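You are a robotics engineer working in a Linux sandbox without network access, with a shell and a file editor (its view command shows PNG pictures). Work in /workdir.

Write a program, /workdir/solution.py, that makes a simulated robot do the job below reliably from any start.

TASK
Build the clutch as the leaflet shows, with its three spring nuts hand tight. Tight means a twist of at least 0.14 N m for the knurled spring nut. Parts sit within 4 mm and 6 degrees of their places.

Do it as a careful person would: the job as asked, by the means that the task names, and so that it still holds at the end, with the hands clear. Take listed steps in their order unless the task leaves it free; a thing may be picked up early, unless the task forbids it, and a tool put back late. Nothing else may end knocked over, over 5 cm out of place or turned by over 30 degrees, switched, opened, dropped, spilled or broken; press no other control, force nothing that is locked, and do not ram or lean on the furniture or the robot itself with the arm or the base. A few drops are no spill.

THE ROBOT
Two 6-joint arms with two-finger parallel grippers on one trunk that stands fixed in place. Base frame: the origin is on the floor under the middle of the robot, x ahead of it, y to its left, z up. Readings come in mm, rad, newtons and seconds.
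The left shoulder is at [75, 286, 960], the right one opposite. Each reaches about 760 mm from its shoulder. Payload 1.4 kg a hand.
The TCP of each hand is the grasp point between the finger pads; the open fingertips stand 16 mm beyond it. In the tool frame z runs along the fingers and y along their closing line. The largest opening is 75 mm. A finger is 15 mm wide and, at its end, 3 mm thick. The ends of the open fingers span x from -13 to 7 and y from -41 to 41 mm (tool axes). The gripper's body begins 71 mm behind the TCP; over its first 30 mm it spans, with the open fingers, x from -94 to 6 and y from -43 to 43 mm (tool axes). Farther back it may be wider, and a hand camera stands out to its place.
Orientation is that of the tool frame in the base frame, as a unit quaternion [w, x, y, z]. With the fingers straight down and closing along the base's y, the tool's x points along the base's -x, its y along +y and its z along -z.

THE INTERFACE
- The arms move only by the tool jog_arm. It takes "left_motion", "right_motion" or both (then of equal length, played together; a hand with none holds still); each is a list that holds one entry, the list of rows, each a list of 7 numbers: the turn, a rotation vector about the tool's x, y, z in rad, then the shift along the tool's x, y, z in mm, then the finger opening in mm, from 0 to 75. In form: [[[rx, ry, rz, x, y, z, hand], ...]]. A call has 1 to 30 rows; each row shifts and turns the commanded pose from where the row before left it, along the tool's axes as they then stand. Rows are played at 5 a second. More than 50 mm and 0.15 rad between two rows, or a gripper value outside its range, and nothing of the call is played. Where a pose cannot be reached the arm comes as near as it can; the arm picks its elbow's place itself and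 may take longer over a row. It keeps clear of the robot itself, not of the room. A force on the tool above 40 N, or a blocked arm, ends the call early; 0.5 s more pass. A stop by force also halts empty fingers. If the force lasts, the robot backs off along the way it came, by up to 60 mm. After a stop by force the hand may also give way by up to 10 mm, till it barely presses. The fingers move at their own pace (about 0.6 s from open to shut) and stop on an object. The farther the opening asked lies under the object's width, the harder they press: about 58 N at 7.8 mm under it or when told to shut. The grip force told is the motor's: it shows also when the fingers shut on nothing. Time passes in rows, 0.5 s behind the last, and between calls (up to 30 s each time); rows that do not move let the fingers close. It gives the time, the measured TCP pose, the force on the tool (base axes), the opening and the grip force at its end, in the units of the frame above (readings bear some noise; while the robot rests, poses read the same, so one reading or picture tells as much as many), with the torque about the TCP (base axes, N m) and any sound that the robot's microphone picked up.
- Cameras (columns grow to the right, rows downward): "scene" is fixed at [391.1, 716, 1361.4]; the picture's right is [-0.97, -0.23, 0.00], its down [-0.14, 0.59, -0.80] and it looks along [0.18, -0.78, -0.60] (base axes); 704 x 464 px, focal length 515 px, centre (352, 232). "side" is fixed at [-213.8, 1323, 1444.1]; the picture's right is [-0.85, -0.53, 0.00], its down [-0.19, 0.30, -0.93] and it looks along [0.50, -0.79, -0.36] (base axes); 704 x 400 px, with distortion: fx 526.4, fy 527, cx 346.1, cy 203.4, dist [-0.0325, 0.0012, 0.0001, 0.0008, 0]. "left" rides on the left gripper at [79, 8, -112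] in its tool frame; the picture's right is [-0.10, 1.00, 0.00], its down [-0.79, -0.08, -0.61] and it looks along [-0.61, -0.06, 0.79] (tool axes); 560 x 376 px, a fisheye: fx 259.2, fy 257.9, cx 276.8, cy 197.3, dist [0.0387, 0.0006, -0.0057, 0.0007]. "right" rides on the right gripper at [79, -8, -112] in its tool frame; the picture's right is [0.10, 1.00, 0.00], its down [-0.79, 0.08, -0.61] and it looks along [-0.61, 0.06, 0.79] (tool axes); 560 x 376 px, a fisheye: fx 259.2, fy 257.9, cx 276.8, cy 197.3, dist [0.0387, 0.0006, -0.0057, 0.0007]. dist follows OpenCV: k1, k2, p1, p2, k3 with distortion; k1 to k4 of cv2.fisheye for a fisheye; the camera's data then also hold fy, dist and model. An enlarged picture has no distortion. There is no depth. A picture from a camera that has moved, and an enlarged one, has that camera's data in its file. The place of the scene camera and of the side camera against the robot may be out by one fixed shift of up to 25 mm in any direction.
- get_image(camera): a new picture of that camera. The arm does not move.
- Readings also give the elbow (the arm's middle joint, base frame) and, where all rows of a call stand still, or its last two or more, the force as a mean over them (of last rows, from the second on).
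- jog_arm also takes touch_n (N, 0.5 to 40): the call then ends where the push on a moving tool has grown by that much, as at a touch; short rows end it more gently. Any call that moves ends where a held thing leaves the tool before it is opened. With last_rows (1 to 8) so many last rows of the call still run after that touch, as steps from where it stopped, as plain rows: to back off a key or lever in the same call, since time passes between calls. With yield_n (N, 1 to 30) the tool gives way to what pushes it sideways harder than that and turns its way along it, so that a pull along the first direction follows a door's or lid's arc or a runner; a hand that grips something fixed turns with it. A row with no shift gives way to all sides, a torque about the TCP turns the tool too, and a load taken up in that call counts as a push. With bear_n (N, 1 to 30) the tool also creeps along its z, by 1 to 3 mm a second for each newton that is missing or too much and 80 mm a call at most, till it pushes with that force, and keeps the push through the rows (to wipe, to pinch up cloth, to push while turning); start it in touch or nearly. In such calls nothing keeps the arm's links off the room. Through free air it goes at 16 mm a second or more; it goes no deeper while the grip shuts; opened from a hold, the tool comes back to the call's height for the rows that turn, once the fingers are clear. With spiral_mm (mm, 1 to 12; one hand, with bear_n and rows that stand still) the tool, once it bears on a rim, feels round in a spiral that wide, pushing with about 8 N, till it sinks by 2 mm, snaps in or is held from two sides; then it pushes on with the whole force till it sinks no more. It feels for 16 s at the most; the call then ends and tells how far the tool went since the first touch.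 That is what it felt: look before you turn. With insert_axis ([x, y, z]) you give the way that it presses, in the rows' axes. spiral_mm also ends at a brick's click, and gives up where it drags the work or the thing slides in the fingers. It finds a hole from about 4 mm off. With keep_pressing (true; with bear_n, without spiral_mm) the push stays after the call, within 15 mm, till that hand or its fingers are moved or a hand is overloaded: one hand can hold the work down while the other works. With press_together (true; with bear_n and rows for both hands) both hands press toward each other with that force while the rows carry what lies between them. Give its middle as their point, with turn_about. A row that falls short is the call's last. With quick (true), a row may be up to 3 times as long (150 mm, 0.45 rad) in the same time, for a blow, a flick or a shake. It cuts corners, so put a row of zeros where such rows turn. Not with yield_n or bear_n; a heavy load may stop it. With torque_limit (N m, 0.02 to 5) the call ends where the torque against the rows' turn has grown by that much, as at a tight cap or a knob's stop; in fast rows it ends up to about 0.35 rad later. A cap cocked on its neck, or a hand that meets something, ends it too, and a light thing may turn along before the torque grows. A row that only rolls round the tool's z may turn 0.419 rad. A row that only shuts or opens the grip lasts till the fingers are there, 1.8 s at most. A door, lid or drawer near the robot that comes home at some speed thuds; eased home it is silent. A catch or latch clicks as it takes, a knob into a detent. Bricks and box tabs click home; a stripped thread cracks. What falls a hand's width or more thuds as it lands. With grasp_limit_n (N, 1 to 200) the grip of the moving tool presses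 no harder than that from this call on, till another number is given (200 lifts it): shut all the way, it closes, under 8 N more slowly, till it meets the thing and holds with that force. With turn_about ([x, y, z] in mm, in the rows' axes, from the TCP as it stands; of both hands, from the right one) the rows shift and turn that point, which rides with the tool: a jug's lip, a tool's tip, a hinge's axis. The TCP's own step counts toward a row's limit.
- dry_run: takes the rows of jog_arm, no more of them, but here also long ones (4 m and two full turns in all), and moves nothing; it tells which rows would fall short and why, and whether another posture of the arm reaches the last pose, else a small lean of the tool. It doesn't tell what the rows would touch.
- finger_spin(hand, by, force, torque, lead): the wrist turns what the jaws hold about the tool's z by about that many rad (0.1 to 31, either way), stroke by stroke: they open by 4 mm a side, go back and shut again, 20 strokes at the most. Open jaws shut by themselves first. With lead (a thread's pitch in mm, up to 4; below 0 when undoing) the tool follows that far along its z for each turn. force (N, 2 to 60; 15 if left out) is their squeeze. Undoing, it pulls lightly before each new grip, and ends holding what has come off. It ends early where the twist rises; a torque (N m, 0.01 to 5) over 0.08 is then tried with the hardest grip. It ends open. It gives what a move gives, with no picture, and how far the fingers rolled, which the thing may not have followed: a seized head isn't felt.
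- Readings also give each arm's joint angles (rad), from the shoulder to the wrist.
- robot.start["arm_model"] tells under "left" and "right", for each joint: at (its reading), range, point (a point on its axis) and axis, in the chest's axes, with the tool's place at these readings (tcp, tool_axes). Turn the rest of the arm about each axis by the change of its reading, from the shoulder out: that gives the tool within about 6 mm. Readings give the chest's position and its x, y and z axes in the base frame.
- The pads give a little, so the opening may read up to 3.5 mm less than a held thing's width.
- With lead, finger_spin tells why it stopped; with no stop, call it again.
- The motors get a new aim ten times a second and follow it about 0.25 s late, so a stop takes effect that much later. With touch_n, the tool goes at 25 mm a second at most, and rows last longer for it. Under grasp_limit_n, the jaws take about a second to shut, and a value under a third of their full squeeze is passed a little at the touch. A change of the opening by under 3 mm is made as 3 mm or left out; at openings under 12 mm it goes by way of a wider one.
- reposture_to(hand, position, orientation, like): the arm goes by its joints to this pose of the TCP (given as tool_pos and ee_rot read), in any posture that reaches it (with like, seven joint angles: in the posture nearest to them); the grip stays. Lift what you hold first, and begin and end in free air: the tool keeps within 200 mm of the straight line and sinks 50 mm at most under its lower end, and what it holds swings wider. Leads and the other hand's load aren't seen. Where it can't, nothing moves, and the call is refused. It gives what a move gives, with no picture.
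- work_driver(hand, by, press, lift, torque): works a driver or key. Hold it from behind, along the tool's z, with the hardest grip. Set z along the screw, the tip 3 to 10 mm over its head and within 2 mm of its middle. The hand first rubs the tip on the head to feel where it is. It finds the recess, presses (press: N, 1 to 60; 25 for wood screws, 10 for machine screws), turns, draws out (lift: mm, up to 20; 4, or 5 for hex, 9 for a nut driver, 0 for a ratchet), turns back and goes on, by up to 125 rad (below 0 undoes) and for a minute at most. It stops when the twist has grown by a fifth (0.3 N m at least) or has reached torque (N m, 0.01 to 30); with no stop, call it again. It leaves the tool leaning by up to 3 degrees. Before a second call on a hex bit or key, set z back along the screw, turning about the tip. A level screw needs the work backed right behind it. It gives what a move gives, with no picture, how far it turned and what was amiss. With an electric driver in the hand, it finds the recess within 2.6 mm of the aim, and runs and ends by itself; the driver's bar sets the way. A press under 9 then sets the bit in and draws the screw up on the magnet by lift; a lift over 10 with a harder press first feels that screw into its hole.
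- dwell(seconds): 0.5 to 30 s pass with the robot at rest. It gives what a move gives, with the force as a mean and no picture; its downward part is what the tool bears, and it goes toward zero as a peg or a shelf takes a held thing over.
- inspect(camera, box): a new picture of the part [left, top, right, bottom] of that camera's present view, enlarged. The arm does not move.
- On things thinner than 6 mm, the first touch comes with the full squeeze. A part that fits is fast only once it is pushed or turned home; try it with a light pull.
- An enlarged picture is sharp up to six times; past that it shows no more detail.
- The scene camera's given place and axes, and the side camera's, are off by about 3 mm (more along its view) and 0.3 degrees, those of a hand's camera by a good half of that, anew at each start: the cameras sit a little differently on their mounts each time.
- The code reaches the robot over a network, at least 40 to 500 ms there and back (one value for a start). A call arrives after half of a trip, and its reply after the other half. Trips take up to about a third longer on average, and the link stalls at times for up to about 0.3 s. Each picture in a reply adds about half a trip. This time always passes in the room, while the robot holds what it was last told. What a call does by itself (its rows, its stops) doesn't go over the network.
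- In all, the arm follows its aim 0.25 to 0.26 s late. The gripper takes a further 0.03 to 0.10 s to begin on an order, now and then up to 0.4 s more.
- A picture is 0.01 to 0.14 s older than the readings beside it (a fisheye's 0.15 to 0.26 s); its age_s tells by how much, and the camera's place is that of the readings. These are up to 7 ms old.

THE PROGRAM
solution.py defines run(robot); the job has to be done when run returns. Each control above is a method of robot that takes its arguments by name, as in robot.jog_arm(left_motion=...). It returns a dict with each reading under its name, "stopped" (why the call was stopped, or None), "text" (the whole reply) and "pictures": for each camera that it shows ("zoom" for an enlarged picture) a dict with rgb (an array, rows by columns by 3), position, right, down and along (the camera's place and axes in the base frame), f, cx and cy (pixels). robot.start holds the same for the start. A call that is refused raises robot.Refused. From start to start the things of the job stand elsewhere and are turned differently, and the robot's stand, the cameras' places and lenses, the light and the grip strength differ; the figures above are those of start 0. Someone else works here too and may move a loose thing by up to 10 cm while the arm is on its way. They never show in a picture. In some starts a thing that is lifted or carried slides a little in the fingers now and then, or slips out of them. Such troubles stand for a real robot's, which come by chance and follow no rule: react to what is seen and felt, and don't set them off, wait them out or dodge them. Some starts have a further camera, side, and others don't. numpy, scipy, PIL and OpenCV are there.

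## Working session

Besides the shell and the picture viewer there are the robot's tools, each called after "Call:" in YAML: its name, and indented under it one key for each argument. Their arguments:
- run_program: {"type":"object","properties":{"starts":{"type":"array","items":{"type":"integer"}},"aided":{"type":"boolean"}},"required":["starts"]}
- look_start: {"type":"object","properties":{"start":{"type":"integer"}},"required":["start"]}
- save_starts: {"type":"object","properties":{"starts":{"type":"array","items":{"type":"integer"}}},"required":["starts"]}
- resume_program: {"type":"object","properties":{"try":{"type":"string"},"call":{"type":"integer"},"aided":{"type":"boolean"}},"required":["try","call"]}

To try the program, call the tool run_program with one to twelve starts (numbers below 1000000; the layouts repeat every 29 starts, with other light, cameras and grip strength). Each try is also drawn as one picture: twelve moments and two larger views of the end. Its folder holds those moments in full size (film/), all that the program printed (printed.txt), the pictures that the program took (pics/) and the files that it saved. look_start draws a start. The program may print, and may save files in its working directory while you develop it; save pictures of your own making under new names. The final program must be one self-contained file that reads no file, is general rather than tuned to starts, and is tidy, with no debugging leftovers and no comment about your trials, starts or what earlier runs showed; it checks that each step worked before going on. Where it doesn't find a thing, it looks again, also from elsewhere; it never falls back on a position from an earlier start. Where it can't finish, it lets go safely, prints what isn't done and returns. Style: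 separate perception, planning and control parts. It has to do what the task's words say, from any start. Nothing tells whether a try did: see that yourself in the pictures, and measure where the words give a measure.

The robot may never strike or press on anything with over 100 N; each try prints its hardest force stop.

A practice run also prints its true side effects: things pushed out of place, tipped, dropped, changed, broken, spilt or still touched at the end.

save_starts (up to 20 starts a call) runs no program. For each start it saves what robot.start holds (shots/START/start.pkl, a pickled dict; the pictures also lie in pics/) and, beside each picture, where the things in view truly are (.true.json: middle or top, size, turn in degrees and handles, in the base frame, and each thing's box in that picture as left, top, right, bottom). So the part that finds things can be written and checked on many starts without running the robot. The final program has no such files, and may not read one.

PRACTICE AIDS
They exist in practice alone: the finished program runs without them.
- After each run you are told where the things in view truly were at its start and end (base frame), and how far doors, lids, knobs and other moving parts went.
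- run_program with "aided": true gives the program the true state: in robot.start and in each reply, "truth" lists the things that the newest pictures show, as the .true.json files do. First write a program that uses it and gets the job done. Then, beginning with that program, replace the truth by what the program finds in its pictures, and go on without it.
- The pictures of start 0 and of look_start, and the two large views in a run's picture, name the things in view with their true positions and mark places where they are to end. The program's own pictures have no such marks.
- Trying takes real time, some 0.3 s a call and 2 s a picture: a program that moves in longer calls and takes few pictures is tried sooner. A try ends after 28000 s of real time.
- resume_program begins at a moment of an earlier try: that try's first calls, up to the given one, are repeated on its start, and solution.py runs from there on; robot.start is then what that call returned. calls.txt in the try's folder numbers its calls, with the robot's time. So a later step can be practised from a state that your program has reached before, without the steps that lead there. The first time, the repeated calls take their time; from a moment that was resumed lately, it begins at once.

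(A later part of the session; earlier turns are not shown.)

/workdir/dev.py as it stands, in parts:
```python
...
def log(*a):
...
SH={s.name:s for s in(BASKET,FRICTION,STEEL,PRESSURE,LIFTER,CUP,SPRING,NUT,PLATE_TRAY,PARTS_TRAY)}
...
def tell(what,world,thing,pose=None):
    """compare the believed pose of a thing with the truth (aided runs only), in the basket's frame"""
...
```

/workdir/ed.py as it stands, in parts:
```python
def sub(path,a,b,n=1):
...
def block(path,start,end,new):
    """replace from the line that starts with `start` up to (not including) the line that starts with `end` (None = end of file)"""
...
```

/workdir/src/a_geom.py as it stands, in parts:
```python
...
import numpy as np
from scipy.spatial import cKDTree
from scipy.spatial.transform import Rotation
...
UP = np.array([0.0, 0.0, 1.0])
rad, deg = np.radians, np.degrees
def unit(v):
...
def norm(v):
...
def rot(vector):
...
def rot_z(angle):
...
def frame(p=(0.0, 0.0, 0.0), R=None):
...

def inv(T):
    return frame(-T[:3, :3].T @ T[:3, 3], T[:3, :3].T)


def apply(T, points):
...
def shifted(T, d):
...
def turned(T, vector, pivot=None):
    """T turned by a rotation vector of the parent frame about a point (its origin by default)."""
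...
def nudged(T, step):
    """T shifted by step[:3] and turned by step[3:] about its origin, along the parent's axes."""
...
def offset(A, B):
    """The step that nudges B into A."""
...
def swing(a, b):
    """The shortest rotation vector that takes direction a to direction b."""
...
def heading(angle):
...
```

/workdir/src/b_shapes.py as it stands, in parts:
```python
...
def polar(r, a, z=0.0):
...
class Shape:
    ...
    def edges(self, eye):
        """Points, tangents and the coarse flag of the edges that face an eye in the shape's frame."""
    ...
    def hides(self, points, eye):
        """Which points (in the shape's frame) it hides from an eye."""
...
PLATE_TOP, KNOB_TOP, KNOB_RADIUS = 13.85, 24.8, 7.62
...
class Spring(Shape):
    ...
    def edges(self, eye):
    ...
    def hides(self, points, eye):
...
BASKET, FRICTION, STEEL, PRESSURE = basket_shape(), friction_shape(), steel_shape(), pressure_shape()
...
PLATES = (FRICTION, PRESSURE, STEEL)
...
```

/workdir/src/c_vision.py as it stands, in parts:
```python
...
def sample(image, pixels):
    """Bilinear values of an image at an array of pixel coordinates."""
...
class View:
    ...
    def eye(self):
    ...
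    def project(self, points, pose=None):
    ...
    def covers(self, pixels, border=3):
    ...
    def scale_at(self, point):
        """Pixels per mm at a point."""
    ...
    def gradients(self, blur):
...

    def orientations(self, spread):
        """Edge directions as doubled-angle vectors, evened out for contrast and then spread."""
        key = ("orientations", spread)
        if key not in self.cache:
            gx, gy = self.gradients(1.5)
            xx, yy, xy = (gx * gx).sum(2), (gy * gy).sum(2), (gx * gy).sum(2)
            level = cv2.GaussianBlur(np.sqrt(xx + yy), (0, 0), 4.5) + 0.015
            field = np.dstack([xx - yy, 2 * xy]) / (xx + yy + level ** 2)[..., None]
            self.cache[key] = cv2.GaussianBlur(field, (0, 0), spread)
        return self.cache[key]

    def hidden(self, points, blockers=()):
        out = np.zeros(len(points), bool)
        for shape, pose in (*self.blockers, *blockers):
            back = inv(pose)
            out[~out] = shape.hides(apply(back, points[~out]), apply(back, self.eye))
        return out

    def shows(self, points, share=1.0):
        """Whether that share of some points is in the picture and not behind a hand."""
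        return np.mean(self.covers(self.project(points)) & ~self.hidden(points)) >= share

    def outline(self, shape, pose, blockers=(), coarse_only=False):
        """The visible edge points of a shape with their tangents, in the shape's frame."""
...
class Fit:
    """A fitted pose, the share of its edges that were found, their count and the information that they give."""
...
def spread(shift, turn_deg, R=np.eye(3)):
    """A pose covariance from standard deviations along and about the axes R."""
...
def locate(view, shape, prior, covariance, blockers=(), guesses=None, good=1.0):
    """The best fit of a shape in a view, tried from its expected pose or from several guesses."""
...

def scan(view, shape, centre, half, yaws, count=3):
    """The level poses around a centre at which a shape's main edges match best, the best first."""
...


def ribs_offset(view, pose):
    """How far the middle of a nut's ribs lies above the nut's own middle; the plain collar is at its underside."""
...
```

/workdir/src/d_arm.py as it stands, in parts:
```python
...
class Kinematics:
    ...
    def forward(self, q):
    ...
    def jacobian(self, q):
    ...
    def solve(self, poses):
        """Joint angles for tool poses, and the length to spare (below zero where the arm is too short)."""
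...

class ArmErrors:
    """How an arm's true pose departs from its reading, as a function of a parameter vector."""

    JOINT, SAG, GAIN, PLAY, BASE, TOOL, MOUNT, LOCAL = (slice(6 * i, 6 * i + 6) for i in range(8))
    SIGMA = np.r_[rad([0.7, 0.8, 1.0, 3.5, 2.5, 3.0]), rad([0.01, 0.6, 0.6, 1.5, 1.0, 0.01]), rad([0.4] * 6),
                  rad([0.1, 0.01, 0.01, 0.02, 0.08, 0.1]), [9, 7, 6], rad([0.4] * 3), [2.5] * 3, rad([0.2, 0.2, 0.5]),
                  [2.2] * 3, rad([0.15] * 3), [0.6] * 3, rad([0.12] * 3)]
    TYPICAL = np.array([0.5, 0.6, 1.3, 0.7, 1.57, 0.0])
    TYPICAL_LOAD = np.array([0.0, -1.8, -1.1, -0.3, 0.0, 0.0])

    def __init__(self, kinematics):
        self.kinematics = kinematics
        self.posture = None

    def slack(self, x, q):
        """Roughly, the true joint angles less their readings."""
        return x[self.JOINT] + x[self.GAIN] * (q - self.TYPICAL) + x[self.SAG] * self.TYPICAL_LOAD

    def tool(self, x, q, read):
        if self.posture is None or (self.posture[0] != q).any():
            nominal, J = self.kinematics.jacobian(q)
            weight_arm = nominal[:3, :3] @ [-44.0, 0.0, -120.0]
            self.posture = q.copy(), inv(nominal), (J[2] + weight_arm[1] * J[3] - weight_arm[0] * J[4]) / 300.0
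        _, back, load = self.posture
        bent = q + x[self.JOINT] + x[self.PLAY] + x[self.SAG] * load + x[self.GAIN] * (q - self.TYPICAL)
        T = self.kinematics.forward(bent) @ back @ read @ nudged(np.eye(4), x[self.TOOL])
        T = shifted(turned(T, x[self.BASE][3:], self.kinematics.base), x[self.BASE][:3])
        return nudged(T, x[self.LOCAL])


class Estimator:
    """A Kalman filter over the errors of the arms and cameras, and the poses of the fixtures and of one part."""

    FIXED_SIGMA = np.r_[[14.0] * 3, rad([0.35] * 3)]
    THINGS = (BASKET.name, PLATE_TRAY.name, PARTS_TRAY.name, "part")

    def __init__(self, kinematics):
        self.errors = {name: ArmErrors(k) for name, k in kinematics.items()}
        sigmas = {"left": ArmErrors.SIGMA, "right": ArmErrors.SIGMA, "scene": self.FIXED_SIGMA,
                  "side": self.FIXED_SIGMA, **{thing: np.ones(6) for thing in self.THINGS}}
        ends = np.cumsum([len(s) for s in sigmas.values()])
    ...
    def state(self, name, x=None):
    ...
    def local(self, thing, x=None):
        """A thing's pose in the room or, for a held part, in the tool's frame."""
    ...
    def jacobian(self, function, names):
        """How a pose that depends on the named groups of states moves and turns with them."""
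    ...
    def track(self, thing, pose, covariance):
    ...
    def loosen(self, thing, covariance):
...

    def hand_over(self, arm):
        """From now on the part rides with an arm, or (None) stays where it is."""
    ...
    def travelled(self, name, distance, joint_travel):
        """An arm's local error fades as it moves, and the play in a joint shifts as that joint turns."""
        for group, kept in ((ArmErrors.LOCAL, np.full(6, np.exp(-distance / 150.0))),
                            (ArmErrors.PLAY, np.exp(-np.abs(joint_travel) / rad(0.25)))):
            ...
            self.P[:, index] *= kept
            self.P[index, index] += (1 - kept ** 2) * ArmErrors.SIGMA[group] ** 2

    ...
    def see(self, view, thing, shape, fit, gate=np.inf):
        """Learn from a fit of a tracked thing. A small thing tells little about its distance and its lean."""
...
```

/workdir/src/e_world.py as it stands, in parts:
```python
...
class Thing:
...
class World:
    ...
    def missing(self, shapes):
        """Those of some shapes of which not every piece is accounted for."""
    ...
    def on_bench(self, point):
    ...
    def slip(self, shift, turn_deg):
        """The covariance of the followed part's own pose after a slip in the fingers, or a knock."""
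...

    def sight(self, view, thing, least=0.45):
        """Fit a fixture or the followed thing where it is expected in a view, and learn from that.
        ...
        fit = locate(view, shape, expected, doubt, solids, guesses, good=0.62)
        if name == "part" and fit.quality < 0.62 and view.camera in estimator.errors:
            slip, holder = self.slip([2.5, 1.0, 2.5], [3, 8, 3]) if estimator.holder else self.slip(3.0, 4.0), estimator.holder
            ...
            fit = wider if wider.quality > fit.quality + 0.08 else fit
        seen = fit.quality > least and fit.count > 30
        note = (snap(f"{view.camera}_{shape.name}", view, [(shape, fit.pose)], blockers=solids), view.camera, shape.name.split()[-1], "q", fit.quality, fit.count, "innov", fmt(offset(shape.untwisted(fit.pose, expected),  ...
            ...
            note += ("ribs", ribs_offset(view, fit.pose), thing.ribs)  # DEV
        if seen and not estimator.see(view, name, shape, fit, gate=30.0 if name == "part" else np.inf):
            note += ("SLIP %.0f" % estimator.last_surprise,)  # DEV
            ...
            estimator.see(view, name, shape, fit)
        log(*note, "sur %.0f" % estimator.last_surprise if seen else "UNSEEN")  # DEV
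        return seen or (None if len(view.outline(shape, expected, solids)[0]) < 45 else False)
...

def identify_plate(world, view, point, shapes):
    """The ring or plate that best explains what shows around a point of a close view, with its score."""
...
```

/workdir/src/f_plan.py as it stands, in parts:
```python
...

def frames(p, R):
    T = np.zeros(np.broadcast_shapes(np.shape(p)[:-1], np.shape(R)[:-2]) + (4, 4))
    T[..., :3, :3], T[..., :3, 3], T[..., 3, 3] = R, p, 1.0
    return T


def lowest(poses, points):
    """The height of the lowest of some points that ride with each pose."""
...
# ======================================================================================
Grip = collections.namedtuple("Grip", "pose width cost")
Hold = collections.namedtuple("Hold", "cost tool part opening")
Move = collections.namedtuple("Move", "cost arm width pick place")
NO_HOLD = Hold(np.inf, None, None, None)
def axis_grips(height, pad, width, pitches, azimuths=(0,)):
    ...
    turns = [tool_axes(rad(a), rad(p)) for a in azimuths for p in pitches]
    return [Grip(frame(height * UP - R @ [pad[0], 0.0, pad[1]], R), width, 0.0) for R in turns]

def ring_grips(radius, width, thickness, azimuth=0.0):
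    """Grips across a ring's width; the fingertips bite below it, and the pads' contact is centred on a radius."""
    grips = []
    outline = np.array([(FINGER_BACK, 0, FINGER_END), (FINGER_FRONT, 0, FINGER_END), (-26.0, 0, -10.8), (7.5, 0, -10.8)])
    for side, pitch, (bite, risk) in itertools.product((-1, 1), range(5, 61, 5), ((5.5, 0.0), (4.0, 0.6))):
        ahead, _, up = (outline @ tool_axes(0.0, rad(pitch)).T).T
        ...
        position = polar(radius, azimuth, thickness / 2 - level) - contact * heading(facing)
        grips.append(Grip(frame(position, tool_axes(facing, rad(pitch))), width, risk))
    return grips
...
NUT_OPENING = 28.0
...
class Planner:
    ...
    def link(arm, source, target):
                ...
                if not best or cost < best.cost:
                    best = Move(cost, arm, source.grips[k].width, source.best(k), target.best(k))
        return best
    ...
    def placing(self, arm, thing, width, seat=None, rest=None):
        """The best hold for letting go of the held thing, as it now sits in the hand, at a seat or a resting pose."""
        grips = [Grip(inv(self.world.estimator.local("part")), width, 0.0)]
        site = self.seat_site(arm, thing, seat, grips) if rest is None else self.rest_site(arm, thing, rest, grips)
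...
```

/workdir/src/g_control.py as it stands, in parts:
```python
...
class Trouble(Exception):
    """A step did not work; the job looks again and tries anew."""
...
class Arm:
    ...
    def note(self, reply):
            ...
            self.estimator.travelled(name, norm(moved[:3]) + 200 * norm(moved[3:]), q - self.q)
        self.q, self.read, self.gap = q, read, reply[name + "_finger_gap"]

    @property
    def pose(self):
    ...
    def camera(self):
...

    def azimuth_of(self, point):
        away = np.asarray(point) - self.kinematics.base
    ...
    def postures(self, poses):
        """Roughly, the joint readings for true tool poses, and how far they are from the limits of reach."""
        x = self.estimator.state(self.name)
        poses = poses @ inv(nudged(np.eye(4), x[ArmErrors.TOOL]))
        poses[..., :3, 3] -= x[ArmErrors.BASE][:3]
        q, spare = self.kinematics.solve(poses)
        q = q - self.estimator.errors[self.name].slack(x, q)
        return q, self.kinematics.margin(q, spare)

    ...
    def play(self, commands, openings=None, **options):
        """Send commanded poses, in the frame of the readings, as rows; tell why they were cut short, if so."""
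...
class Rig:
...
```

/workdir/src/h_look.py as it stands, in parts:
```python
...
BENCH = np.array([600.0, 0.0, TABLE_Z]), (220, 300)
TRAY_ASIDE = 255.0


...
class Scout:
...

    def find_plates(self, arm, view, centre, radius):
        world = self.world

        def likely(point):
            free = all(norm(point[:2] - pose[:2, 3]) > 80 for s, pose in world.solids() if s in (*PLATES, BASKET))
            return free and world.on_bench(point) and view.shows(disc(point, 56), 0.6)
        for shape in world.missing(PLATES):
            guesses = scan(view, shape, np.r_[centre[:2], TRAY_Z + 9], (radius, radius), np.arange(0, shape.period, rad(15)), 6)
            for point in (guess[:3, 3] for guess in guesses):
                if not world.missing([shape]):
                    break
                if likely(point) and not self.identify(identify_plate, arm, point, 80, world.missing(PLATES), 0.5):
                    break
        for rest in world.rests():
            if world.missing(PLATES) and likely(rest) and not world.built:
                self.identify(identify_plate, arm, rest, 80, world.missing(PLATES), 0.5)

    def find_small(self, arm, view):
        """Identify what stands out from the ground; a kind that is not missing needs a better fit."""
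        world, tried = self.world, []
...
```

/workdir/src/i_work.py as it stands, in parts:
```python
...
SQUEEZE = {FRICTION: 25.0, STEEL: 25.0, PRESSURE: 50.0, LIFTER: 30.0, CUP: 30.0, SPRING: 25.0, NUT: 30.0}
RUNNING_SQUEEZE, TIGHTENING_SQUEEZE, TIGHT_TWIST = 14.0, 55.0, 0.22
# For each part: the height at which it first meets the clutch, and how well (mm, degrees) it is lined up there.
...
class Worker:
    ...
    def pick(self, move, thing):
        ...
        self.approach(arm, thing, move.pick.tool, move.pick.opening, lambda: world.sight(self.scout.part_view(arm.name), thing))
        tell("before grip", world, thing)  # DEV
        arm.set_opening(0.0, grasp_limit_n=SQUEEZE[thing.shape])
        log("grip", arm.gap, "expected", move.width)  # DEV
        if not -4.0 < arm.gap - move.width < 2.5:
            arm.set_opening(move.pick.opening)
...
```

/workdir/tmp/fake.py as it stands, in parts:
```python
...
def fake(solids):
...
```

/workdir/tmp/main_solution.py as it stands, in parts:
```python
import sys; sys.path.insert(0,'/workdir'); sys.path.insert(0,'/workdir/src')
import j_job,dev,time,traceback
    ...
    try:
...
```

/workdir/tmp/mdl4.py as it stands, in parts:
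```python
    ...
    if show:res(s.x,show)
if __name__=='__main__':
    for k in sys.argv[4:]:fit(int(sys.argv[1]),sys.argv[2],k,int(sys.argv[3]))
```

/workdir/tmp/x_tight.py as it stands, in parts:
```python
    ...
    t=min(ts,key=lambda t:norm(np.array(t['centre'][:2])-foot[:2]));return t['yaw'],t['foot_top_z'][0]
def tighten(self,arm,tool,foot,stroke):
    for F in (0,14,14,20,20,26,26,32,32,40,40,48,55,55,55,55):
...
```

```bash
cd /workdir && cat ed.py && cp tmp/main_solution.py solution.py && cat > tmp/e1.py <<'E'
import sys;sys.path.insert(0,'/workdir')
from ed import *
f='src/d_arm.py'
block(f,'class ArmErrors:','class Estimator:','''class ArmErrors:
    """How an arm's true pose departs from its reading, as a function of a parameter vector.

    The joints' offsets turn the tool but leave its position true in one posture. Where they are large,
    positions are also read out of scale and less steadily."""

    JOINT, SAG, GAIN, PLAY, BASE, TOOL, MOUNT, LOCAL = (slice(6 * i, 6 * i + 6) for i in range(8))
    SCALE = slice(48, 51)
    SIGMA = np.r_[rad([0.6, 0.6, 0.6, 4.0, 3.0, 3.5]), rad([0.01, 0.6, 0.6, 1.5, 1.0, 0.01]), rad([0.3] * 6),
                  rad([0.1, 0.01, 0.01, 0.02, 0.08, 0.1]), [4.0] * 3, rad([0.3, 0.7, 0.3]), [2.0] * 3,
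                  rad([0.2, 0.2, 0.5]), [2.2] * 3, rad([0.15] * 3), [0.6] * 3, rad([0.12] * 3), [0.004] * 3]
    TRUE_POSTURE = rad(np.array([0.0, 25.0, 80.0, 75.0, 90.0, 0.0]))
    TYPICAL = np.array([0.5, 0.6, 1.3, 0.7, 1.57, 0.0])
    TYPICAL_LOAD = np.array([0.0, -1.8, -1.1, -0.3, 0.0, 0.0])

    def __init__(self, kinematics):
        self.kinematics = kinematics
        self.posture = None
        tool, J = kinematics.jacobian(self.TRUE_POSTURE)
        self.true_wrist, self.levers = apply(tool, kinematics.wrist), J[:3]

    def slack(self, x, q):
        """Roughly, the true joint angles less their readings."""
        return x[self.JOINT] + x[self.GAIN] * (q - self.TYPICAL) + x[self.SAG] * self.TYPICAL_LOAD

    def excess(self, x):
        """By how many mm the joints' offsets weigh more than is usual."""
        return max(norm(self.levers @ x[self.JOINT]) - 15.0, 0.0)

    def shift(self, x, poses):
        wrist = poses[..., :3, :3] @ self.kinematics.wrist + poses[..., :3, 3]
        return x[self.BASE][:3] - self.levers @ x[self.JOINT] + self.excess(x) * x[self.SCALE] * (wrist - self.true_wrist)

    def wander(self, x):
        """The standard deviations of the parameters, of which PLAY and LOCAL keep changing."""
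        sigma = self.SIGMA.copy()
        sigma[self.LOCAL][:3] += 0.04 * self.excess(x)
        return sigma

    def tool(self, x, q, read):
        if self.posture is None or (self.posture[0] != q).any():
            nominal, J = self.kinematics.jacobian(q)
            weight_arm = nominal[:3, :3] @ [-44.0, 0.0, -120.0]
            self.posture = q.copy(), inv(nominal), (J[2] + weight_arm[1] * J[3] - weight_arm[0] * J[4]) / 300.0
        _, back, load = self.posture
        bent = q + x[self.JOINT] + x[self.PLAY] + x[self.SAG] * load + x[self.GAIN] * (q - self.TYPICAL)
        T = self.kinematics.forward(bent) @ back @ read @ nudged(np.eye(4), x[self.TOOL])
        T = shifted(turned(T, x[self.BASE][3:], self.kinematics.base), self.shift(x, read))
        return nudged(T, x[self.LOCAL])


''')
sub(f,'''        for group, kept in ((ArmErrors.LOCAL''','''        sigma = self.errors[name].wander(self.state(name))
        for group, kept in ((ArmErrors.LOCAL''')
sub(f,'(1 - kept ** 2) * ArmErrors.SIGMA[group] ** 2','(1 - kept ** 2) * sigma[group] ** 2')
f='src/g_control.py'
sub(f,'''        x = self.estimator.state(self.name)
        poses = poses @ inv(nudged(np.eye(4), x[ArmErrors.TOOL]))
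        poses[..., :3, 3] -= x[ArmErrors.BASE][:3]
        q, spare = self.kinematics.solve(poses)
        q = q - self.estimator.errors[self.name].slack(x, q)
''','''        errors, x = self.estimator.errors[self.name], self.estimator.state(self.name)
        poses = poses @ inv(nudged(np.eye(4), x[ArmErrors.TOOL]))
        poses[..., :3, 3] -= errors.shift(x, poses)
        q, spare = self.kinematics.solve(poses)
        q = q - errors.slack(x, q)
''')
E
python3 tmp/e1.py && cat > tmp/mdl9.py <<'E'
# replay the sightings through the filter: prediction error of each sighting
import sys;sys.path.insert(0,'/workdir');sys.path.insert(0,sys.argv[1])
import pickle
from d_arm import *
import dev,types
for st in map(int,sys.argv[2:]):
  obs,arms,fix,tb=pickle.load(open(f'/workdir/tmp/sight{st}.pkl','rb'))
  E=Estimator({a:arms[a][0] for a in arms})
  E.track(BASKET.name,tb,spread([3,3,.01],[.001,.001,1]))
  for n in(PLATE_TRAY.name,PARTS_TRAY.name):E.track(n,fix[n],spread([10,10,.01],[.001,.001,1]))
  for a in arms:
    i=E.index[a][ArmErrors.MOUNT];E.x[i]=arms[a][1][ArmErrors.MOUNT];E.P[i,i]*=.02
    last=None;R=[]
    for c,n,q,read,mount,rel,info in obs[a]:
        if last is not None:
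            m=offset(read,last[1]);E.travelled(a,norm(m[:3])+200*norm(m[3:])+100,q-last[0]+.1)
        last=q,read
        v=types.SimpleNamespace(camera=a,q=q,read_tool=read,mount=mount);v.pose=E.camera(v);v.eye=v.pose[:3,3];v.scale_at=lambda p:3.
        fit=Fit(v.pose@rel,.7,300,info);d=offset(fit.pose,E.pose(n));E.see(v,n,dev.SH[n],fit);R.append((norm(d[:3]),E.last_surprise))
    R=np.array(R);print(st,a,'miss',np.round(R[:6,0]),'later med %.1f 90%% %.1f'%(np.median(R[4:,0]),np.percentile(R[4:,0],90)),'sur',np.round(R[:4,1]),'med %.1f 90%% %.1f'%(np.median(R[4:,1]),np.percentile(R[4:,1],90)),np.round(deg(E.state(a)[:6]),1),E.state(a)[48:]*1000)
E
python3 tmp/mdl9.py /workdir/bak/v1 130 126 140; python3 tmp/mdl9.py /workdir/src 130 126 140; ls bak/v1
```

```text
def sub(path,a,b,n=1):
    path='/workdir/src/'+path if '/' not in path and path!='dev.py' else path
    s=open(path).read(); assert s.count(a)>=1,(path,a); open(path,'w').write(s.replace(a,b,n))
def block(path,start,end,new):
    """replace from the line that starts with `start` up to (not including) the line that starts with `end` (None = end of file)"""
    path='/workdir/src/'+path
    s=open(path).read(); i=s.index('\n'+start)+1; j=len(s) if end is None else s.index('\n'+end,i)+1
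    open(path,'w').write(s[:i]+new+s[j:])
a_geom.py
b_shapes.py
c_vision.py
d_arm.py
e_world.py
f_plan.py
g_control.py
h_look.py
i_work.py
j_job.pyTraceback (most recent call last):
  File "/workdir/tmp/e1.py", line 4, in <module>
    block(f,'class ArmErrors:','class Estimator:','''class ArmErrors:
    ~~~~~^^^^^^^^^^^^^^^^^^^^^^^^^^^^^^^^^^^^^^^^^^^^^^^^^^^^^^^^^^^^
        """How an arm's true pose departs from its reading, as a function of a parameter vector.
        ^^^^^^^^^^^^^^^^^^^^^^^^^^^^^^^^^^^^^^^^^^^^^^^^^^^^^^^^^^^^^^^^^^^^^^^^^^^^^^^^^^^^^^^^
    ...<48 lines>...
    
    
    ''')
    ^^^^
  File "/workdir/ed.py", line 7, in block
    s=open(path).read(); i=s.index('\n'+start)+1; j=len(s) if end is None else s.index('\n'+end,i)+1
      ~~~~^^^^^^
FileNotFoundError: [Errno 2] No such file or directory: '/workdir/src/src/d_arm.py'
python3.13: can't open file '/workdir/tmp/mdl9.py': [Errno 2] No such file or directory
python3.13: can't open file '/workdir/tmp/mdl9.py': [Errno 2] No such file or directory
```

```bash
cd /workdir && sed -i "s#f='src/#f='#" tmp/e1.py && python3 tmp/e1.py; cat > tmp/mdl9.py <<'E'
# replay the sightings through the filter: prediction error of each sighting
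import sys;sys.path.insert(0,'/workdir');sys.path.insert(0,sys.argv[1])
import pickle
from d_arm import *
import dev,types
for st in map(int,sys.argv[2:]):
  obs,arms,fix,tb=pickle.load(open(f'/workdir/tmp/sight{st}.pkl','rb'))
  E=Estimator({a:arms[a][0] for a in arms})
  E.track(BASKET.name,tb,spread([3,3,.01],[.001,.001,1]))
  for n in(PLATE_TRAY.name,PARTS_TRAY.name):E.track(n,fix[n],spread([10,10,.01],[.001,.001,1]))
  for a in arms:
    i=E.index[a][ArmErrors.MOUNT];E.x[i]=arms[a][1][ArmErrors.MOUNT];E.P[i,i]*=.02
    last=None;R=[]
    for c,n,q,read,mount,rel,info in obs[a]:
        if last is not None:
            m=offset(read,last[1]);E.travelled(a,norm(m[:3])+200*norm(m[3:])+100,q-last[0]+.1)
        last=q,read
        v=types.SimpleNamespace(camera=a,q=q,read_tool=read,mount=mount);v.pose=E.camera(v);v.eye=v.pose[:3,3];v.scale_at=lambda p:3.
        fit=Fit(v.pose@rel,.7,300,info);d=offset(fit.pose,E.pose(n));E.see(v,n,dev.SH[n],fit);R.append((norm(d[:3]),E.last_surprise))
    R=np.array(R);print(st,a,'miss',np.round(R[:6,0]),'later med %.1f 90%% %.1f'%(np.median(R[4:,0]),np.percentile(R[4:,0],90)),'sur',np.round(R[:4,1]),'med %.1f 90%% %.1f'%(np.median(R[4:,1]),np.percentile(R[4:,1],90)),np.round(deg(E.state(a)[:6]),1),E.state(a)[48:]*1000)
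E
python3 tmp/mdl9.py /workdir/bak/v1 130 126 140; python3 tmp/mdl9.py /workdir/src 130 126 140
```

```text
130 left miss [11.  3.  1.  2.  1.  2.] later med 0.9 90% 1.5 sur [1. 1. 0. 3.] med 1.4 90% 3.9 [-0.  -0.2 -0.1  1.8  0.3 -2.5] []
130 right miss [83.  7. 16. 23. 16.  5.] later med 6.2 90% 12.6 sur [16. 10. 63.  9.] med 32.1 90% 129.7 [-0.6 -1.1 -2.3 13.5 -2.5 -2. ] []
126 left miss [22.  4.  0. 10.  2.  1.] later med 1.2 90% 2.2 sur [1. 4. 0. 3.] med 2.3 90% 4.0 [-0.4 -0.1 -0.5  2.9 -1.2  0.2] []
126 right miss [14.  2.  2.  8.  4.  2.] later med 1.3 90% 2.6 sur [1. 1. 1. 1.] med 2.4 90% 12.7 [ 0.3 -0.6 -0.4  1.7  1.8  1.6] []
140 left miss [21.  2.  2.  5.  3.  2.] later med 0.9 90% 1.5 sur [4. 1. 2. 2.] med 1.4 90% 2.7 [ 0.4  0.1 -0.1 -3.5  2.4  0.4] []
140 right miss [7. 2. 2. 6. 5. 5.] later med 1.3 90% 3.1 sur [2. 1. 3. 1.] med 2.2 90% 10.6 [-0.3 -0.6 -0.2 -0.5 -1.8  2.9] []
130 left miss [11.  3.  0.  2.  1.  1.] later med 0.9 90% 1.5 sur [1. 2. 0. 2.] med 1.5 90% 3.8 [-0.  -0.2 -0.   1.8  0.3 -2.5] [0. 0. 0.]
130 right miss [83.  9. 10.  6.  8.  3.] later med 3.8 90% 5.8 sur [10.  5.  7.  1.] med 4.7 90% 29.2 [ 0.4 -0.4  0.1 10.8 -2.8 -1.6] [-3.84 -0.09 -0.46]
126 left miss [22.  4.  1. 12.  3.  1.] later med 1.2 90% 2.4 sur [1. 4. 0. 3.] med 2.4 90% 4.1 [-0.2 -0.1 -0.3  2.9 -1.2  0.2] [0. 0. 0.]
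126 right miss [14.  2.  1. 11.  4.  2.] later med 1.3 90% 2.6 sur [1. 1. 1. 1.] med 2.2 90% 13.3 [ 0.2 -0.5 -0.3  1.7  1.8  1.6] [0. 0. 0.]
140 left miss [21.  2.  1.  6.  3.  1.] later med 1.0 90% 1.4 sur [1. 1. 2. 2.] med 1.3 90% 2.7 [ 0.3  0.1 -0.1 -3.6  2.4  0.4] [0.56 0.56 0.55]
140 right miss [8. 2. 2. 7. 4. 5.] later med 1.3 90% 3.3 sur [1. 1. 3. 1.] med 2.4 90% 10.6 [-0.2 -0.5 -0.1 -0.5 -1.8  2.9] [0. 0. 0.]
```

```bash
cd /workdir && cat > tmp/e2.py <<'E'
import sys;sys.path.insert(0,'/workdir')
from ed import *
sub('d_arm.py','+= 0.04 * self.excess(x)','+= 0.07 * self.excess(x)')
# ---- fixtures: wider retry
f='e_world.py'
block(f,'        if name == "part" and fit.quality < 0.62','        seen = fit.quality','''        if fit.quality < (0.62 if name == "part" else 0.55) and view.camera in estimator.errors:
            wider = locate(view, shape, expected, doubt + self.leeway(name), solids, guesses, good=0.62)
            fit = wider if wider.quality > fit.quality + 0.08 else fit
''')
block(f,'        if seen and not estimator.see(','        log(*note','''        if seen and not estimator.see(view, name, shape, fit, gate=30.0):
            note += ("SLIP %.0f" % estimator.last_surprise,)  # DEV
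            if name == "part":
                estimator.loosen(name, self.slip(2.5, 5.0))
            else:
                estimator.distrust(view.camera)
            estimator.see(view, name, shape, fit)
''')
sub(f,'''    def sight(self, view, thing, least=0.45):''','''    def leeway(self, name):
        """How much farther than the filter expects a tracked thing may be off, as a covariance along the room's axes."""
        holder = self.estimator.holder
        if name != "part":
            return spread(6.0, 1.0)
        if not holder:
            return self.slip(3.0, 4.0)
        axes = np.kron(np.eye(2), holder.pose[:3, :3])
        return axes @ self.slip([2.5, 1.0, 2.5], [3, 8, 3]) @ axes.T

    def sight(self, view, thing, least=0.45):''')
sub('d_arm.py','''    def hand_over(self, arm):''','''    def distrust(self, camera):
        """Put a surprise down to an error of a hand's pose that holds only around its present posture."""
        if camera in self.errors:
            index = self.index[camera][ArmErrors.LOCAL]
            self.P[np.ix_(index, index)] += spread(3.0, 0.5)

    def hand_over(self, arm):''')
# ---- torque reading
f='g_control.py'
sub(f,'''        self.q, self.read, self.gap = q, read, reply[name + "_finger_gap"]
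''','''        self.q, self.read, self.gap = q, read, reply[name + "_finger_gap"]
        self.force, self.torque = np.array(reply[name + "_wrist_force"]), np.array(reply[name + "_wrist_torque"])
''')
sub(f,'''    def azimuth_of(self, point):''','''    def twist_about(self, point):
        """The torque (N m) that is felt about the vertical through a point, the joints' friction included."""
        return self.torque[2] + np.cross(self.pose[:3, 3] - point, self.force)[2] / 1000

    def azimuth_of(self, point):''')
# ---- shallow pinch
f='f_plan.py'
sub(f,'''Grip = collections.namedtuple("Grip", "pose width cost")''','''Grip = collections.namedtuple("Grip", "pose width cost grounded", defaults=(0.0, False))''')
sub(f,'''"cost arm width pick place"''','''"cost arm grip pick place"''')
sub(f,'''R), width, 0.0) for R in turns]''','''R), width) for R in turns]''')
sub(f,'''    """Grips across a ring's width; the fingertips bite below it, and the pads' contact is centred on a radius."""''',
'''    """Grips across a ring's width with the pads' contact centred on a radius.

    The fingertips bite below the ring or, failing that, slide in on the ground that it lies on."""''')
sub(f,'((5.5, 0.0), (4.0, 0.6))):','((5.5, 0.0), (4.0, 0.6), (-0.5, 1.5))):')
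sub(f,'rad(pitch))), width, risk))','rad(pitch))), width, risk, bite < 0))')
sub(f,'Move(cost, arm, source.grips[k].width,','Move(cost, arm, source.grips[k],')
sub(f,'local("part")), width, 0.0)]','local("part")), width)]')
f='i_work.py'
sub(f,'''        tell("before grip", world, thing)  # DEV
''','''        tell("before grip", world, thing)  # DEV
        if move.grip.grounded:
            arm.lower(shifted(arm.pose, -3.0 * UP), PAD, 2.0, most=5.0)
''')
sub(f,'"expected", move.width)','"expected", move.grip.width, move.grip.grounded)')
sub(f,'arm.gap - move.width <','arm.gap - move.grip.width <')
sub('j_job.py','move.width','move.grip.width',9)
# ---- tightening
sub(f,'RUNNING_SQUEEZE, TIGHTENING_SQUEEZE, TIGHT_TWIST = 14.0, 55.0, 0.22','RUNNING_SQUEEZE, TIGHTENING_SQUEEZE, TIGHT_TWIST = 14.0, 36.0, 0.2')
block(f,'    def tighten(',None,'''    def feel_stroke(self, arm, tool, foot, stroke, opening):
        """Make one clockwise stroke in short moves and come back open; tell the twist felt after each move."""
        arm.settle(tool, PAD, 1.0, 1.5, 2.5, tries=4)
        start, there, twists = arm.command, self.turn_commands(arm, foot, -stroke, rad(3)), []
        arm.set_opening(opening, grasp_limit_n=TIGHTENING_SQUEEZE)
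        for chunk in np.array_split(there, 5):
            if arm.play(list(chunk)):
                raise Trouble("a stroke on a nut was cut short")
            twists.append(arm.twist_about(foot))
            log("    felt", "%.1f" % deg(offset(arm.pose, tool)[5]), arm.gap, arm.torque, arm.force)  # DEV
        arm.set_opening(NUT_OPENING)
        arm.play(there[-2::-2] + [start] * 2)
        return np.array(twists)

    def tighten(self, arm, tool, foot, stroke):
        """Turn with a firm grip until the twist, beyond that of an idle stroke, is high in two strokes in a row."""
        stroke, high = min(stroke, rad(60)), 0
        idle = self.feel_stroke(arm, tool, foot, stroke, NUT_OPENING)
        for _ in range(12):
            twists = self.feel_stroke(arm, tool, foot, stroke, 0.0) - idle
            log("  tighten", twists, "idle", idle)  # DEV
            tell("tightened", self.world, self.world.followed)  # DEV
            high = high + 1 if np.sort(twists)[-2:].mean() > TIGHT_TWIST else 0
            if high == 2:
                return True
        return False
''')
E
python3 tmp/e2.py; python3 chk.py | grep -v ' top '; grep -h "strokes" runs/026_*/log.txt | awk '{print $4,$6,$8}' | sort | uniq -c | sort -k3n | awk '{printf "%s:%s/%s/%s ",$1,$2,$3,$4}'; for d in runs/026_*; do echo -n "$(basename $d|cut -c10-) "; grep "strokes" $d/log.txt | awk '{printf "%s/%s ",$6,$8}'; echo -n "; "; done; grep -n "sign\|torque" tmp/x_tight.py | head
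```

```text
3:left/10/90 2:left/15/90 1:left/20/90 1:right/25/90 2:left/30/90 2:right/35/90 1:right/40/90 1:left/45/90 2:right/45/90 1:left/50/80 1:right/50/90 2:left/50/90 1:left/55/65 1:left/55/90 2:right/55/90 1:right/65/90 2:left/65/90 116 ; 120 ; 121 50/90 35/90 50/90 ; 122 45/90 30/90 45/90 ; 125 10/90 10/90 10/90 20/90 ; 126 55/90 65/90 45/90 ; 127 55/65 55/90 50/80 ; 130 55/90 50/90 15/90 ; 133 65/90 ; 135 25/90 40/90 35/90 ; 140 65/90 15/90 30/90 ; 141 ; 18:            out.append('%.0f:%s T%.2f F%.0f g%.1f%s'%(deg(offset(arm.pose,start)[5]),nut_yaw(foot)[0],R[arm.name+'_wrist_torque'][2],R[arm.name+'_grasp_force'],arm.gap,r or ''))
```

```bash
cd /workdir && cat > tmp/e3.py <<'E'
import sys;sys.path.insert(0,'/workdir')
from ed import *
sub('a_geom.py','from scipy.spatial import cKDTree','from scipy.spatial import ConvexHull, cKDTree')
sub('a_geom.py','''def inv(T):''','''def frames(p, R):
    T = np.zeros(np.broadcast_shapes(np.shape(p)[:-1], np.shape(R)[:-2]) + (4, 4))
    T[..., :3, :3], T[..., :3, 3], T[..., 3, 3] = R, p, 1.0
    return T


def inv(T):''')
block('f_plan.py','def frames(p, R):','def lowest(','')
f='c_vision.py'
block(f,'    def orientations(','    def hidden(','''    def orientations(self, spread, explained=()):
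        """Edge directions as doubled-angle vectors, evened out for contrast and spread, less those of some solids."""
        if "orientations" not in self.cache:
            gx, gy = self.gradients(1.5)
            xx, yy, xy = (gx * gx).sum(2), (gy * gy).sum(2), (gx * gy).sum(2)
            level = cv2.GaussianBlur(np.sqrt(xx + yy), (0, 0), 4.5) + 0.015
            self.cache["orientations"] = np.dstack([xx - yy, 2 * xy]) / (xx + yy + level ** 2)[..., None]
        field = self.cache["orientations"].copy()
        for shape, pose in explained:
            points, tangents = self.outline(shape, pose)
            strokes = self.project(apply(pose, points[:, None] + tangents[:, None] * [[-2.8], [2.8]]))
            cv2.polylines(field, list(strokes.astype(np.int32)), False, (0, 0), int(2.0 * self.scale_at(pose[:3, 3])) + 4)
        return cv2.GaussianBlur(field, (0, 0), spread)

''')
block(f,'def scan(','def ribs_offset(','''def matches(view, field, points, tangents, poses):
    """How well some edges of a shape agree with a field of edge directions, at each of many poses."""
    scores = []
    for batch in np.array_split(poses, len(poses) // 500 + 1):
        turns = batch[:, :3, :3].transpose(0, 2, 1)
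        world = points @ turns + batch[:, None, :3, 3]
        pixels = view.project(world)
        u, v = np.moveaxis(unit(view.project(world + tangents @ turns) - pixels), -1, 0)
        found = sample(field, pixels)
        scores.append(((found[..., 0] * (v * v - u * u) - found[..., 1] * 2 * u * v) * view.covers(pixels)).mean(1))
    return np.concatenate(scores)


def grid(centre, half, step):
    return centre + np.stack(np.meshgrid(*(np.arange(-h, h + 1, step) for h in half), [0.0]), -1).reshape(-1, 3)


def scan(view, shape, centre, half, yaws, count=3):
    """The level poses around a centre at which a shape's main edges match best, the best first."""
    scale = view.scale_at(centre)
    step = max(3.0, 2.5 / scale)
    field, spots, scores = view.orientations(0.7 * step * scale), grid(centre, half, step), []
    for yaw in yaws:
        eye = apply(inv(frame(centre, rot_z(yaw))), view.eye)
        points, tangents, coarse = shape.edges(eye)
        chosen = np.flatnonzero(coarse & ~shape.hides(points, eye))
        chosen = chosen[np.linspace(0, len(chosen) - 1, 110).astype(int)]
        scores.append(matches(view, field, points[chosen], tangents[chosen], frames(spots, rot_z(yaw))))
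    scores, poses = np.array(scores), []
    for _ in range(count):
        which, where = np.unravel_index(scores.argmax(), scores.shape)
        poses.append(frame(spots[where], rot_z(yaws[which])))
        scores[:, np.linalg.norm(spots - spots[where], axis=1) < 50.0] = -1
    return poses


''')
f='e_world.py'
block(f,'def identify_plate(',None,'''def plate_rests(world, spots):
    """The poses in which a plate over each of some spots would come to rest on the known things."""
    cloud = np.vstack([apply(pose, shape.cloud) for shape, pose in world.solids()])
    rim = np.array([polar(STEEL.radius, a) for a in np.arange(12) * np.pi / 6])
    floors, poses = world.floor(spots[:, None] + rim), []
    for spot, floor, near in zip(spots, floors, cKDTree(cloud[:, :2]).query_ball_point(spots[:, :2], STEEL.radius)):
        pose, points = frame(spot), cloud[near] - spot
        for _ in range(2):
            r = np.linalg.norm(np.linalg.solve(pose[:2, :2], points[:, :2].T), axis=0)
            ground = np.c_[rim[:, :2] @ pose[:2, :2].T, floor - spot[2]]
            faces = ConvexHull(np.vstack([points[(r > 43) & (r < STEEL.radius)], ground, -200 * UP])).equations
            faces = faces[faces[:, 2] > 0.01]
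            top = faces[np.argmax(faces[:, 3] / faces[:, 2])]
            pose = frame(spot - top[3] / top[2] * UP, rot(swing(UP, top[:3])))
            if top[2] > 0.97:
                break
        poses.append(pose)
    return np.array(poses)


def rim_matches(view, field, shape, poses):
    """How well a plate's round rims match at each of many poses."""
    rims = [(56.1, PLATE_TOP)] if shape is PRESSURE else [(42.7, 2.2), (56.5, 2.2)]
    points = np.array([polar(r, a, z) for r, z in rims for a in np.arange(40) * np.pi / 20])
    return matches(view, field, points, unit(np.cross(UP, points)), poses)


def identify_plate(world, view, point, shapes):
    """The ring or plate that best explains what shows around a point of a close view, with its score."""
    best, solids = (0.0, None), world.solids()
    rests, field = plate_rests(world, grid(point, (9, 9), 3.0)), view.orientations(2.0 * view.scale_at(point), solids)
    for shape in shapes:
        rest = rests[rim_matches(view, field, shape, rests).argmax()]
        spins = np.array([rest @ frame(R=rot_z(a)) for a in np.arange(0, shape.period, rad(4 if shape is STEEL else 7.5))])
        guess = spins[matches(view, field, *shape.edges(apply(inv(rest), view.eye))[:2], spins).argmax()]
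        guesses = [guess] + [guess @ frame(R=rot_z(shape.period * k / 3)) for k in (1, 2) if shape is STEEL]
        leaning = [turned(guess, rad(9) * heading(a)) for a in np.arange(6) * np.pi / 3]
        fit = locate(view, shape, guess, spread([5, 5, 6], [7, 7, 5]), solids, guesses + leaning, good=0.6)
        score = fit.quality - 0.1 * (shape is STEEL)
        twice = any(other is shape and norm((pose - fit.pose)[:3, 3]) < 5 for other, pose in solids)
        if fit.count > 100 and score > best[0] and world.on_bench(fit.pose[:3, 3]) and not twice:
            best = score, Thing(shape, fit.pose)
    return best
''')
block('h_look.py','    def find_plates(','    def find_small(','''    def find_plates(self, arm, view, centre, radius):
        """Identify missing plates where rims show that nothing known explains."""
        world = self.world
        if not world.missing(PLATES):
            return
        rests = plate_rests(world, grid(centre, (radius, radius), 4.0))
        for _ in range(3):
            while world.missing(PLATES) and len(rests):
                field = view.orientations(2.5 * view.scale_at(centre), world.solids())
                scores = np.max([rim_matches(view, field, shape, rests) for shape in world.missing(PLATES)], 0)
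                point = rests[scores.argmax(), :3, 3]
                rests = rests[np.linalg.norm(rests[:, :3, 3] - point, axis=1) > 15]
                log("rims", np.round(point), scores.max())  # DEV
                if scores.max() < FAINT_RIM:
                    return
                if not self.identify(identify_plate, arm, point, 80, world.missing(PLATES), 0.5):
                    break

''')
sub('h_look.py','TRAY_ASIDE = 255.0','TRAY_ASIDE = 255.0\nFAINT_RIM = 0.07')
E
python3 tmp/e3.py; python3 chk.py | grep -v ' top '; cat tmp/fake.py; ls runs/021_start0/views | head -40 | tr '\n' ' '; ls -d runs/021* | wc -l;  ls runs/026_start116/views | grep -v "_left\|_right" | tr '\n' ' '
```

```text
import sys; sys.path.insert(0,'/workdir'); sys.path.insert(0,'/workdir/src')
from e_world import *
class FE:
    def __init__(s,solids): s.p=dict(solids)
    def pose(s,n): return s.p[n]
    def camera(s,v): return v.pose
def fake(solids):
    w=World(FE(solids));w.fixtures=[SH[n] for n,_ in solids if n in Estimator.THINGS];w.loose=[Thing(SH[n],p) for n,p in solids if n not in Estimator.THINGS];return w
013_wide.pkl 014_identify_plate.pkl 015_identify_plate.pkl 016_identify_plate.pkl 017_identify_plate.pkl 026_wide.pkl 027_identify_plate.pkl 028_identify_plate.pkl 029_identify_small.pkl 030_identify_small.pkl 031_identify_small.pkl 032_identify_small.pkl 033_identify_small.pkl 034_identify_small.pkl 035_identify_small.pkl 036_identify_small.pkl 8
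014_wide.pkl 015_identify_plate.pkl 016_identify_plate.pkl 017_identify_plate.pkl 018_identify_plate.pkl 019_identify_plate.pkl 020_identify_small.pkl 021_identify_small.pkl 031_wide.pkl 032_identify_plate.pkl 033_identify_plate.pkl 034_identify_small.pkl 035_identify_small.pkl 036_identify_small.pkl 037_identify_small.pkl 038_identify_small.pkl 039_identify_small.pkl 040_identify_small.pkl 043_wide.pkl 044_identify_small.pkl 045_identify_small.pkl 047_wide.pkl 049_wide.pkl 050_identify_small.pkl 053_wide.pkl 054_identify_small.pkl 056_wide.pkl 079_wide.pkl 080_identify_plate.pkl 081_identify_small.pkl 082_identify_small.pkl 083_identify_small.pkl 084_identify_small.pkl 087_wide.pkl 088_identify_plate.pkl 089_identify_small.pkl 092_wide.pkl 093_identify_plate.pkl 094_identify_small.pkl 095_identify_small.pkl 096_identify_small.pkl 097_identify_small.pkl 101_wide.pkl 1028_wide.pkl 1029_identify_plate.pkl 102_identify_plate.pkl 1030_identify_small.pkl 104_wide.pkl 105_identify_plate.pkl 106_identify_plate.pkl 107_identify_small.pkl 108_identify_small.pkl 110_wide.pkl 1114_wide.pkl 1115_identify_plate.pkl 1116_identify_small.pkl 111_identify_plate.pkl 112_identify_small.pkl 113_identify_small.pkl 114_identify_small.pkl 120_wide.pkl 121_identify_plate.pkl 122_identify_small.pkl 123_identify_small.pkl 124_identify_small.pkl 145_wide.pkl 146_identify_plate.pkl 192_wide.pkl 193_identify_plate.pkl 194_identify_small.pkl 195_identify_small.pkl 238_wide.pkl 239_identify_plate.pkl 240_identify_small.pkl 241_identify_small.pkl 242_identify_small.pkl 284_wide.pkl 285_identify_plate.pkl 286_identify_small.pkl 287_identify_small.pkl 288_identify_small.pkl 289_identify_small.pkl 391_wide.pkl 392_identify_plate.pkl 393_identify_small.pkl 478_wide.pkl 479_identify_plate.pkl 511_wide.pkl 512_identify_plate.pkl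 513_identify_small.pkl 544_wide.pkl 545_identify_plate.pkl 630_wide.pkl 631_identify_plate.pkl 715_wide.pkl 716_identify_plate.pkl 717_identify_small.pkl 801_wide.pkl 802_identify_plate.pkl 803_identify_small.pkl 887_wide.pkl 888_identify_plate.pkl 889_identify_small.pkl 942_wide.pkl 943_identify_plate.pkl 944_identify_small.pkl seated0_189.pkl seated1_235.pkl seated2_281.pkl seated3_378.pkl seated3_382.pkl seated3_386.pkl 
```

```bash
cd /workdir && python3 - <<'E'
from ed import *
f='c_vision.py'
block(f,'    def orientations(','    def hidden(','''    def orientations(self, spread):
        """Edge directions as doubled-angle vectors, evened out for contrast and then spread."""
        key = ("orientations", spread)
        if key not in self.cache:
            gx, gy = self.gradients(1.5)
            xx, yy, xy = (gx * gx).sum(2), (gy * gy).sum(2), (gx * gy).sum(2)
            level = cv2.GaussianBlur(np.sqrt(xx + yy), (0, 0), 4.5) + 0.015
            field = np.dstack([xx - yy, 2 * xy]) / (xx + yy + level ** 2)[..., None]
            self.cache[key] = cv2.GaussianBlur(field, (0, 0), spread)
        return self.cache[key]

    def unexplained(self, solids, spread):
        """The edge directions without the edges of some solids."""
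        field = self.orientations(0.5).copy()
        for shape, pose in solids:
            points, tangents = self.outline(shape, pose)
            strokes = self.project(apply(pose, points[:, None] + tangents[:, None] * [[-2.8], [2.8]]))
            cv2.polylines(field, list(strokes.astype(np.int32)), False, (0, 0), int(1.5 * self.scale_at(pose[:3, 3])) + 4)
        return cv2.GaussianBlur(field, (0, 0), spread)

''')
sub('e_world.py','view.orientations(2.0 * view.scale_at(point), solids)','view.unexplained(solids, 2.0 * view.scale_at(point))')
sub('h_look.py','view.orientations(2.5 * view.scale_at(centre), world.solids())','view.unexplained(world.solids(), 2.5 * view.scale_at(centre))')
E
cat > tmp/fp.py <<'E'
import sys,glob,time;sys.path.insert(0,'/workdir/tmp')
from fake import *
import h_look,types
from h_look import Scout
def test(path):
    v,e=load(path);w=fake(e['solids']);t=time.time();out=[]
    h_look.log=lambda *a:out.append('%s:%.2f'%(a[1].astype(int).tolist(),a[2]) if a[0]=='rims' else '>%s %.2f t%.0f;'%(a[3] and a[3][:3],a[2],float(a[4].split('tilt')[1].split()[0]) if a[4] else 0))
    h_look.keep=lambda *a,**k:0
    s=Scout(types.SimpleNamespace(zoom=lambda *a:v),w);s.find_plates(types.SimpleNamespace(name=v.camera),v,e['centre'],e['radius'])
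    print(path.split('start')[1].replace('/views',''),'%.0fs'%(time.time()-t),*out,flush=True)
if __name__=='__main__':
    for p in sys.argv[1:]:test(p)
E
python3 tmp/fp.py $(for s in 116 130 135; do ls runs/026_start$s/views/0*wide.pkl | head -2; done) runs/026_start116/views/{079,087,092,101,104,110,120}_wide.pkl
```

```text
116/014_wide.pkl 6s [640, 133, 758]:0.38 >ste 0.71 t0; [496, 273, 758]:0.34 >ste 0.75 t1; [640, 277, 758]:0.19 >fri 0.82 t1; [616, 117, 756]:0.12 >pre 0.41 t6; [512, 257, 756]:0.12 >fri 0.48 t7; [628, 93, 754]:0.11 >pre 0.34 t1;
116/031_wide.pkl 2s [666, -395, 758]:0.32 >pre 0.78 t0; [662, -247, 758]:0.17 >fri 0.80 t0;
130/014_wide.pkl 7s [609, 296, 758]:0.37 >ste 0.70 t0; [465, 440, 758]:0.32 >ste 0.74 t0; [613, 444, 758]:0.19 >fri 0.80 t0; [589, 300, 757]:0.11 >pre 0.48 t2; [469, 424, 758]:0.11 >pre 0.51 t1; [605, 424, 756]:0.10 >None 0.00 t0; [613, 276, 758]:0.09 >fri 0.52 t2; [597, 440, 758]:0.08 >None 0.00 t0;
130/030_wide.pkl 3s [730, -230, 750]:0.14 >None 0.00 t0; [702, -202, 753]:0.14 >None 0.00 t0; [542, -274, 755]:0.12 >None 0.00 t0;
135/014_wide.pkl 6s [384, 212, 758]:0.34 >ste 0.71 t0; [532, 72, 758]:0.26 >ste 0.73 t0; [532, 220, 758]:0.17 >fri 0.82 t0; [388, 64, 758]:0.14 >fri 0.80 t0; [392, 192, 756]:0.13 >fri 0.52 t5; [384, 36, 758]:0.12 >pre 0.36 t6; [536, 40, 758]:0.11 >pre 0.32 t10; [548, 104, 754]:0.10 >pre 0.43 t2;
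135/031_wide.pkl 4s [539, -469, 758]:0.30 >pre 0.81 t6; [439, -333, 753]:0.14 >fri 0.25 t12; [447, -345, 757]:0.10 >fri 0.26 t18; [571, -317, 756]:0.09 >fri 0.61 t14;
116/079_wide.pkl 2s [606, 132, 762]:0.16 >fri 0.83 t1;
116/087_wide.pkl 2s [603, 132, 761]:0.20 >fri 0.79 t1;
116/092_wide.pkl 2s [601, 134, 761]:0.12 >fri 0.84 t1;
116/101_wide.pkl 3s [591, 2, 795]:0.14 >None 0.00 t0; [619, 26, 784]:0.12 >None 0.00 t0; [571, 26, 784]:0.11 >None 0.00 t0;
116/104_wide.pkl 1s [621, 154, 760]:0.06
116/110_wide.pkl 2s [499, 256, 761]:0.10 >fri 0.50 t6;
116/120_wide.pkl 2s [606, 131, 761]:0.14 >fri 0.82 t1;
```

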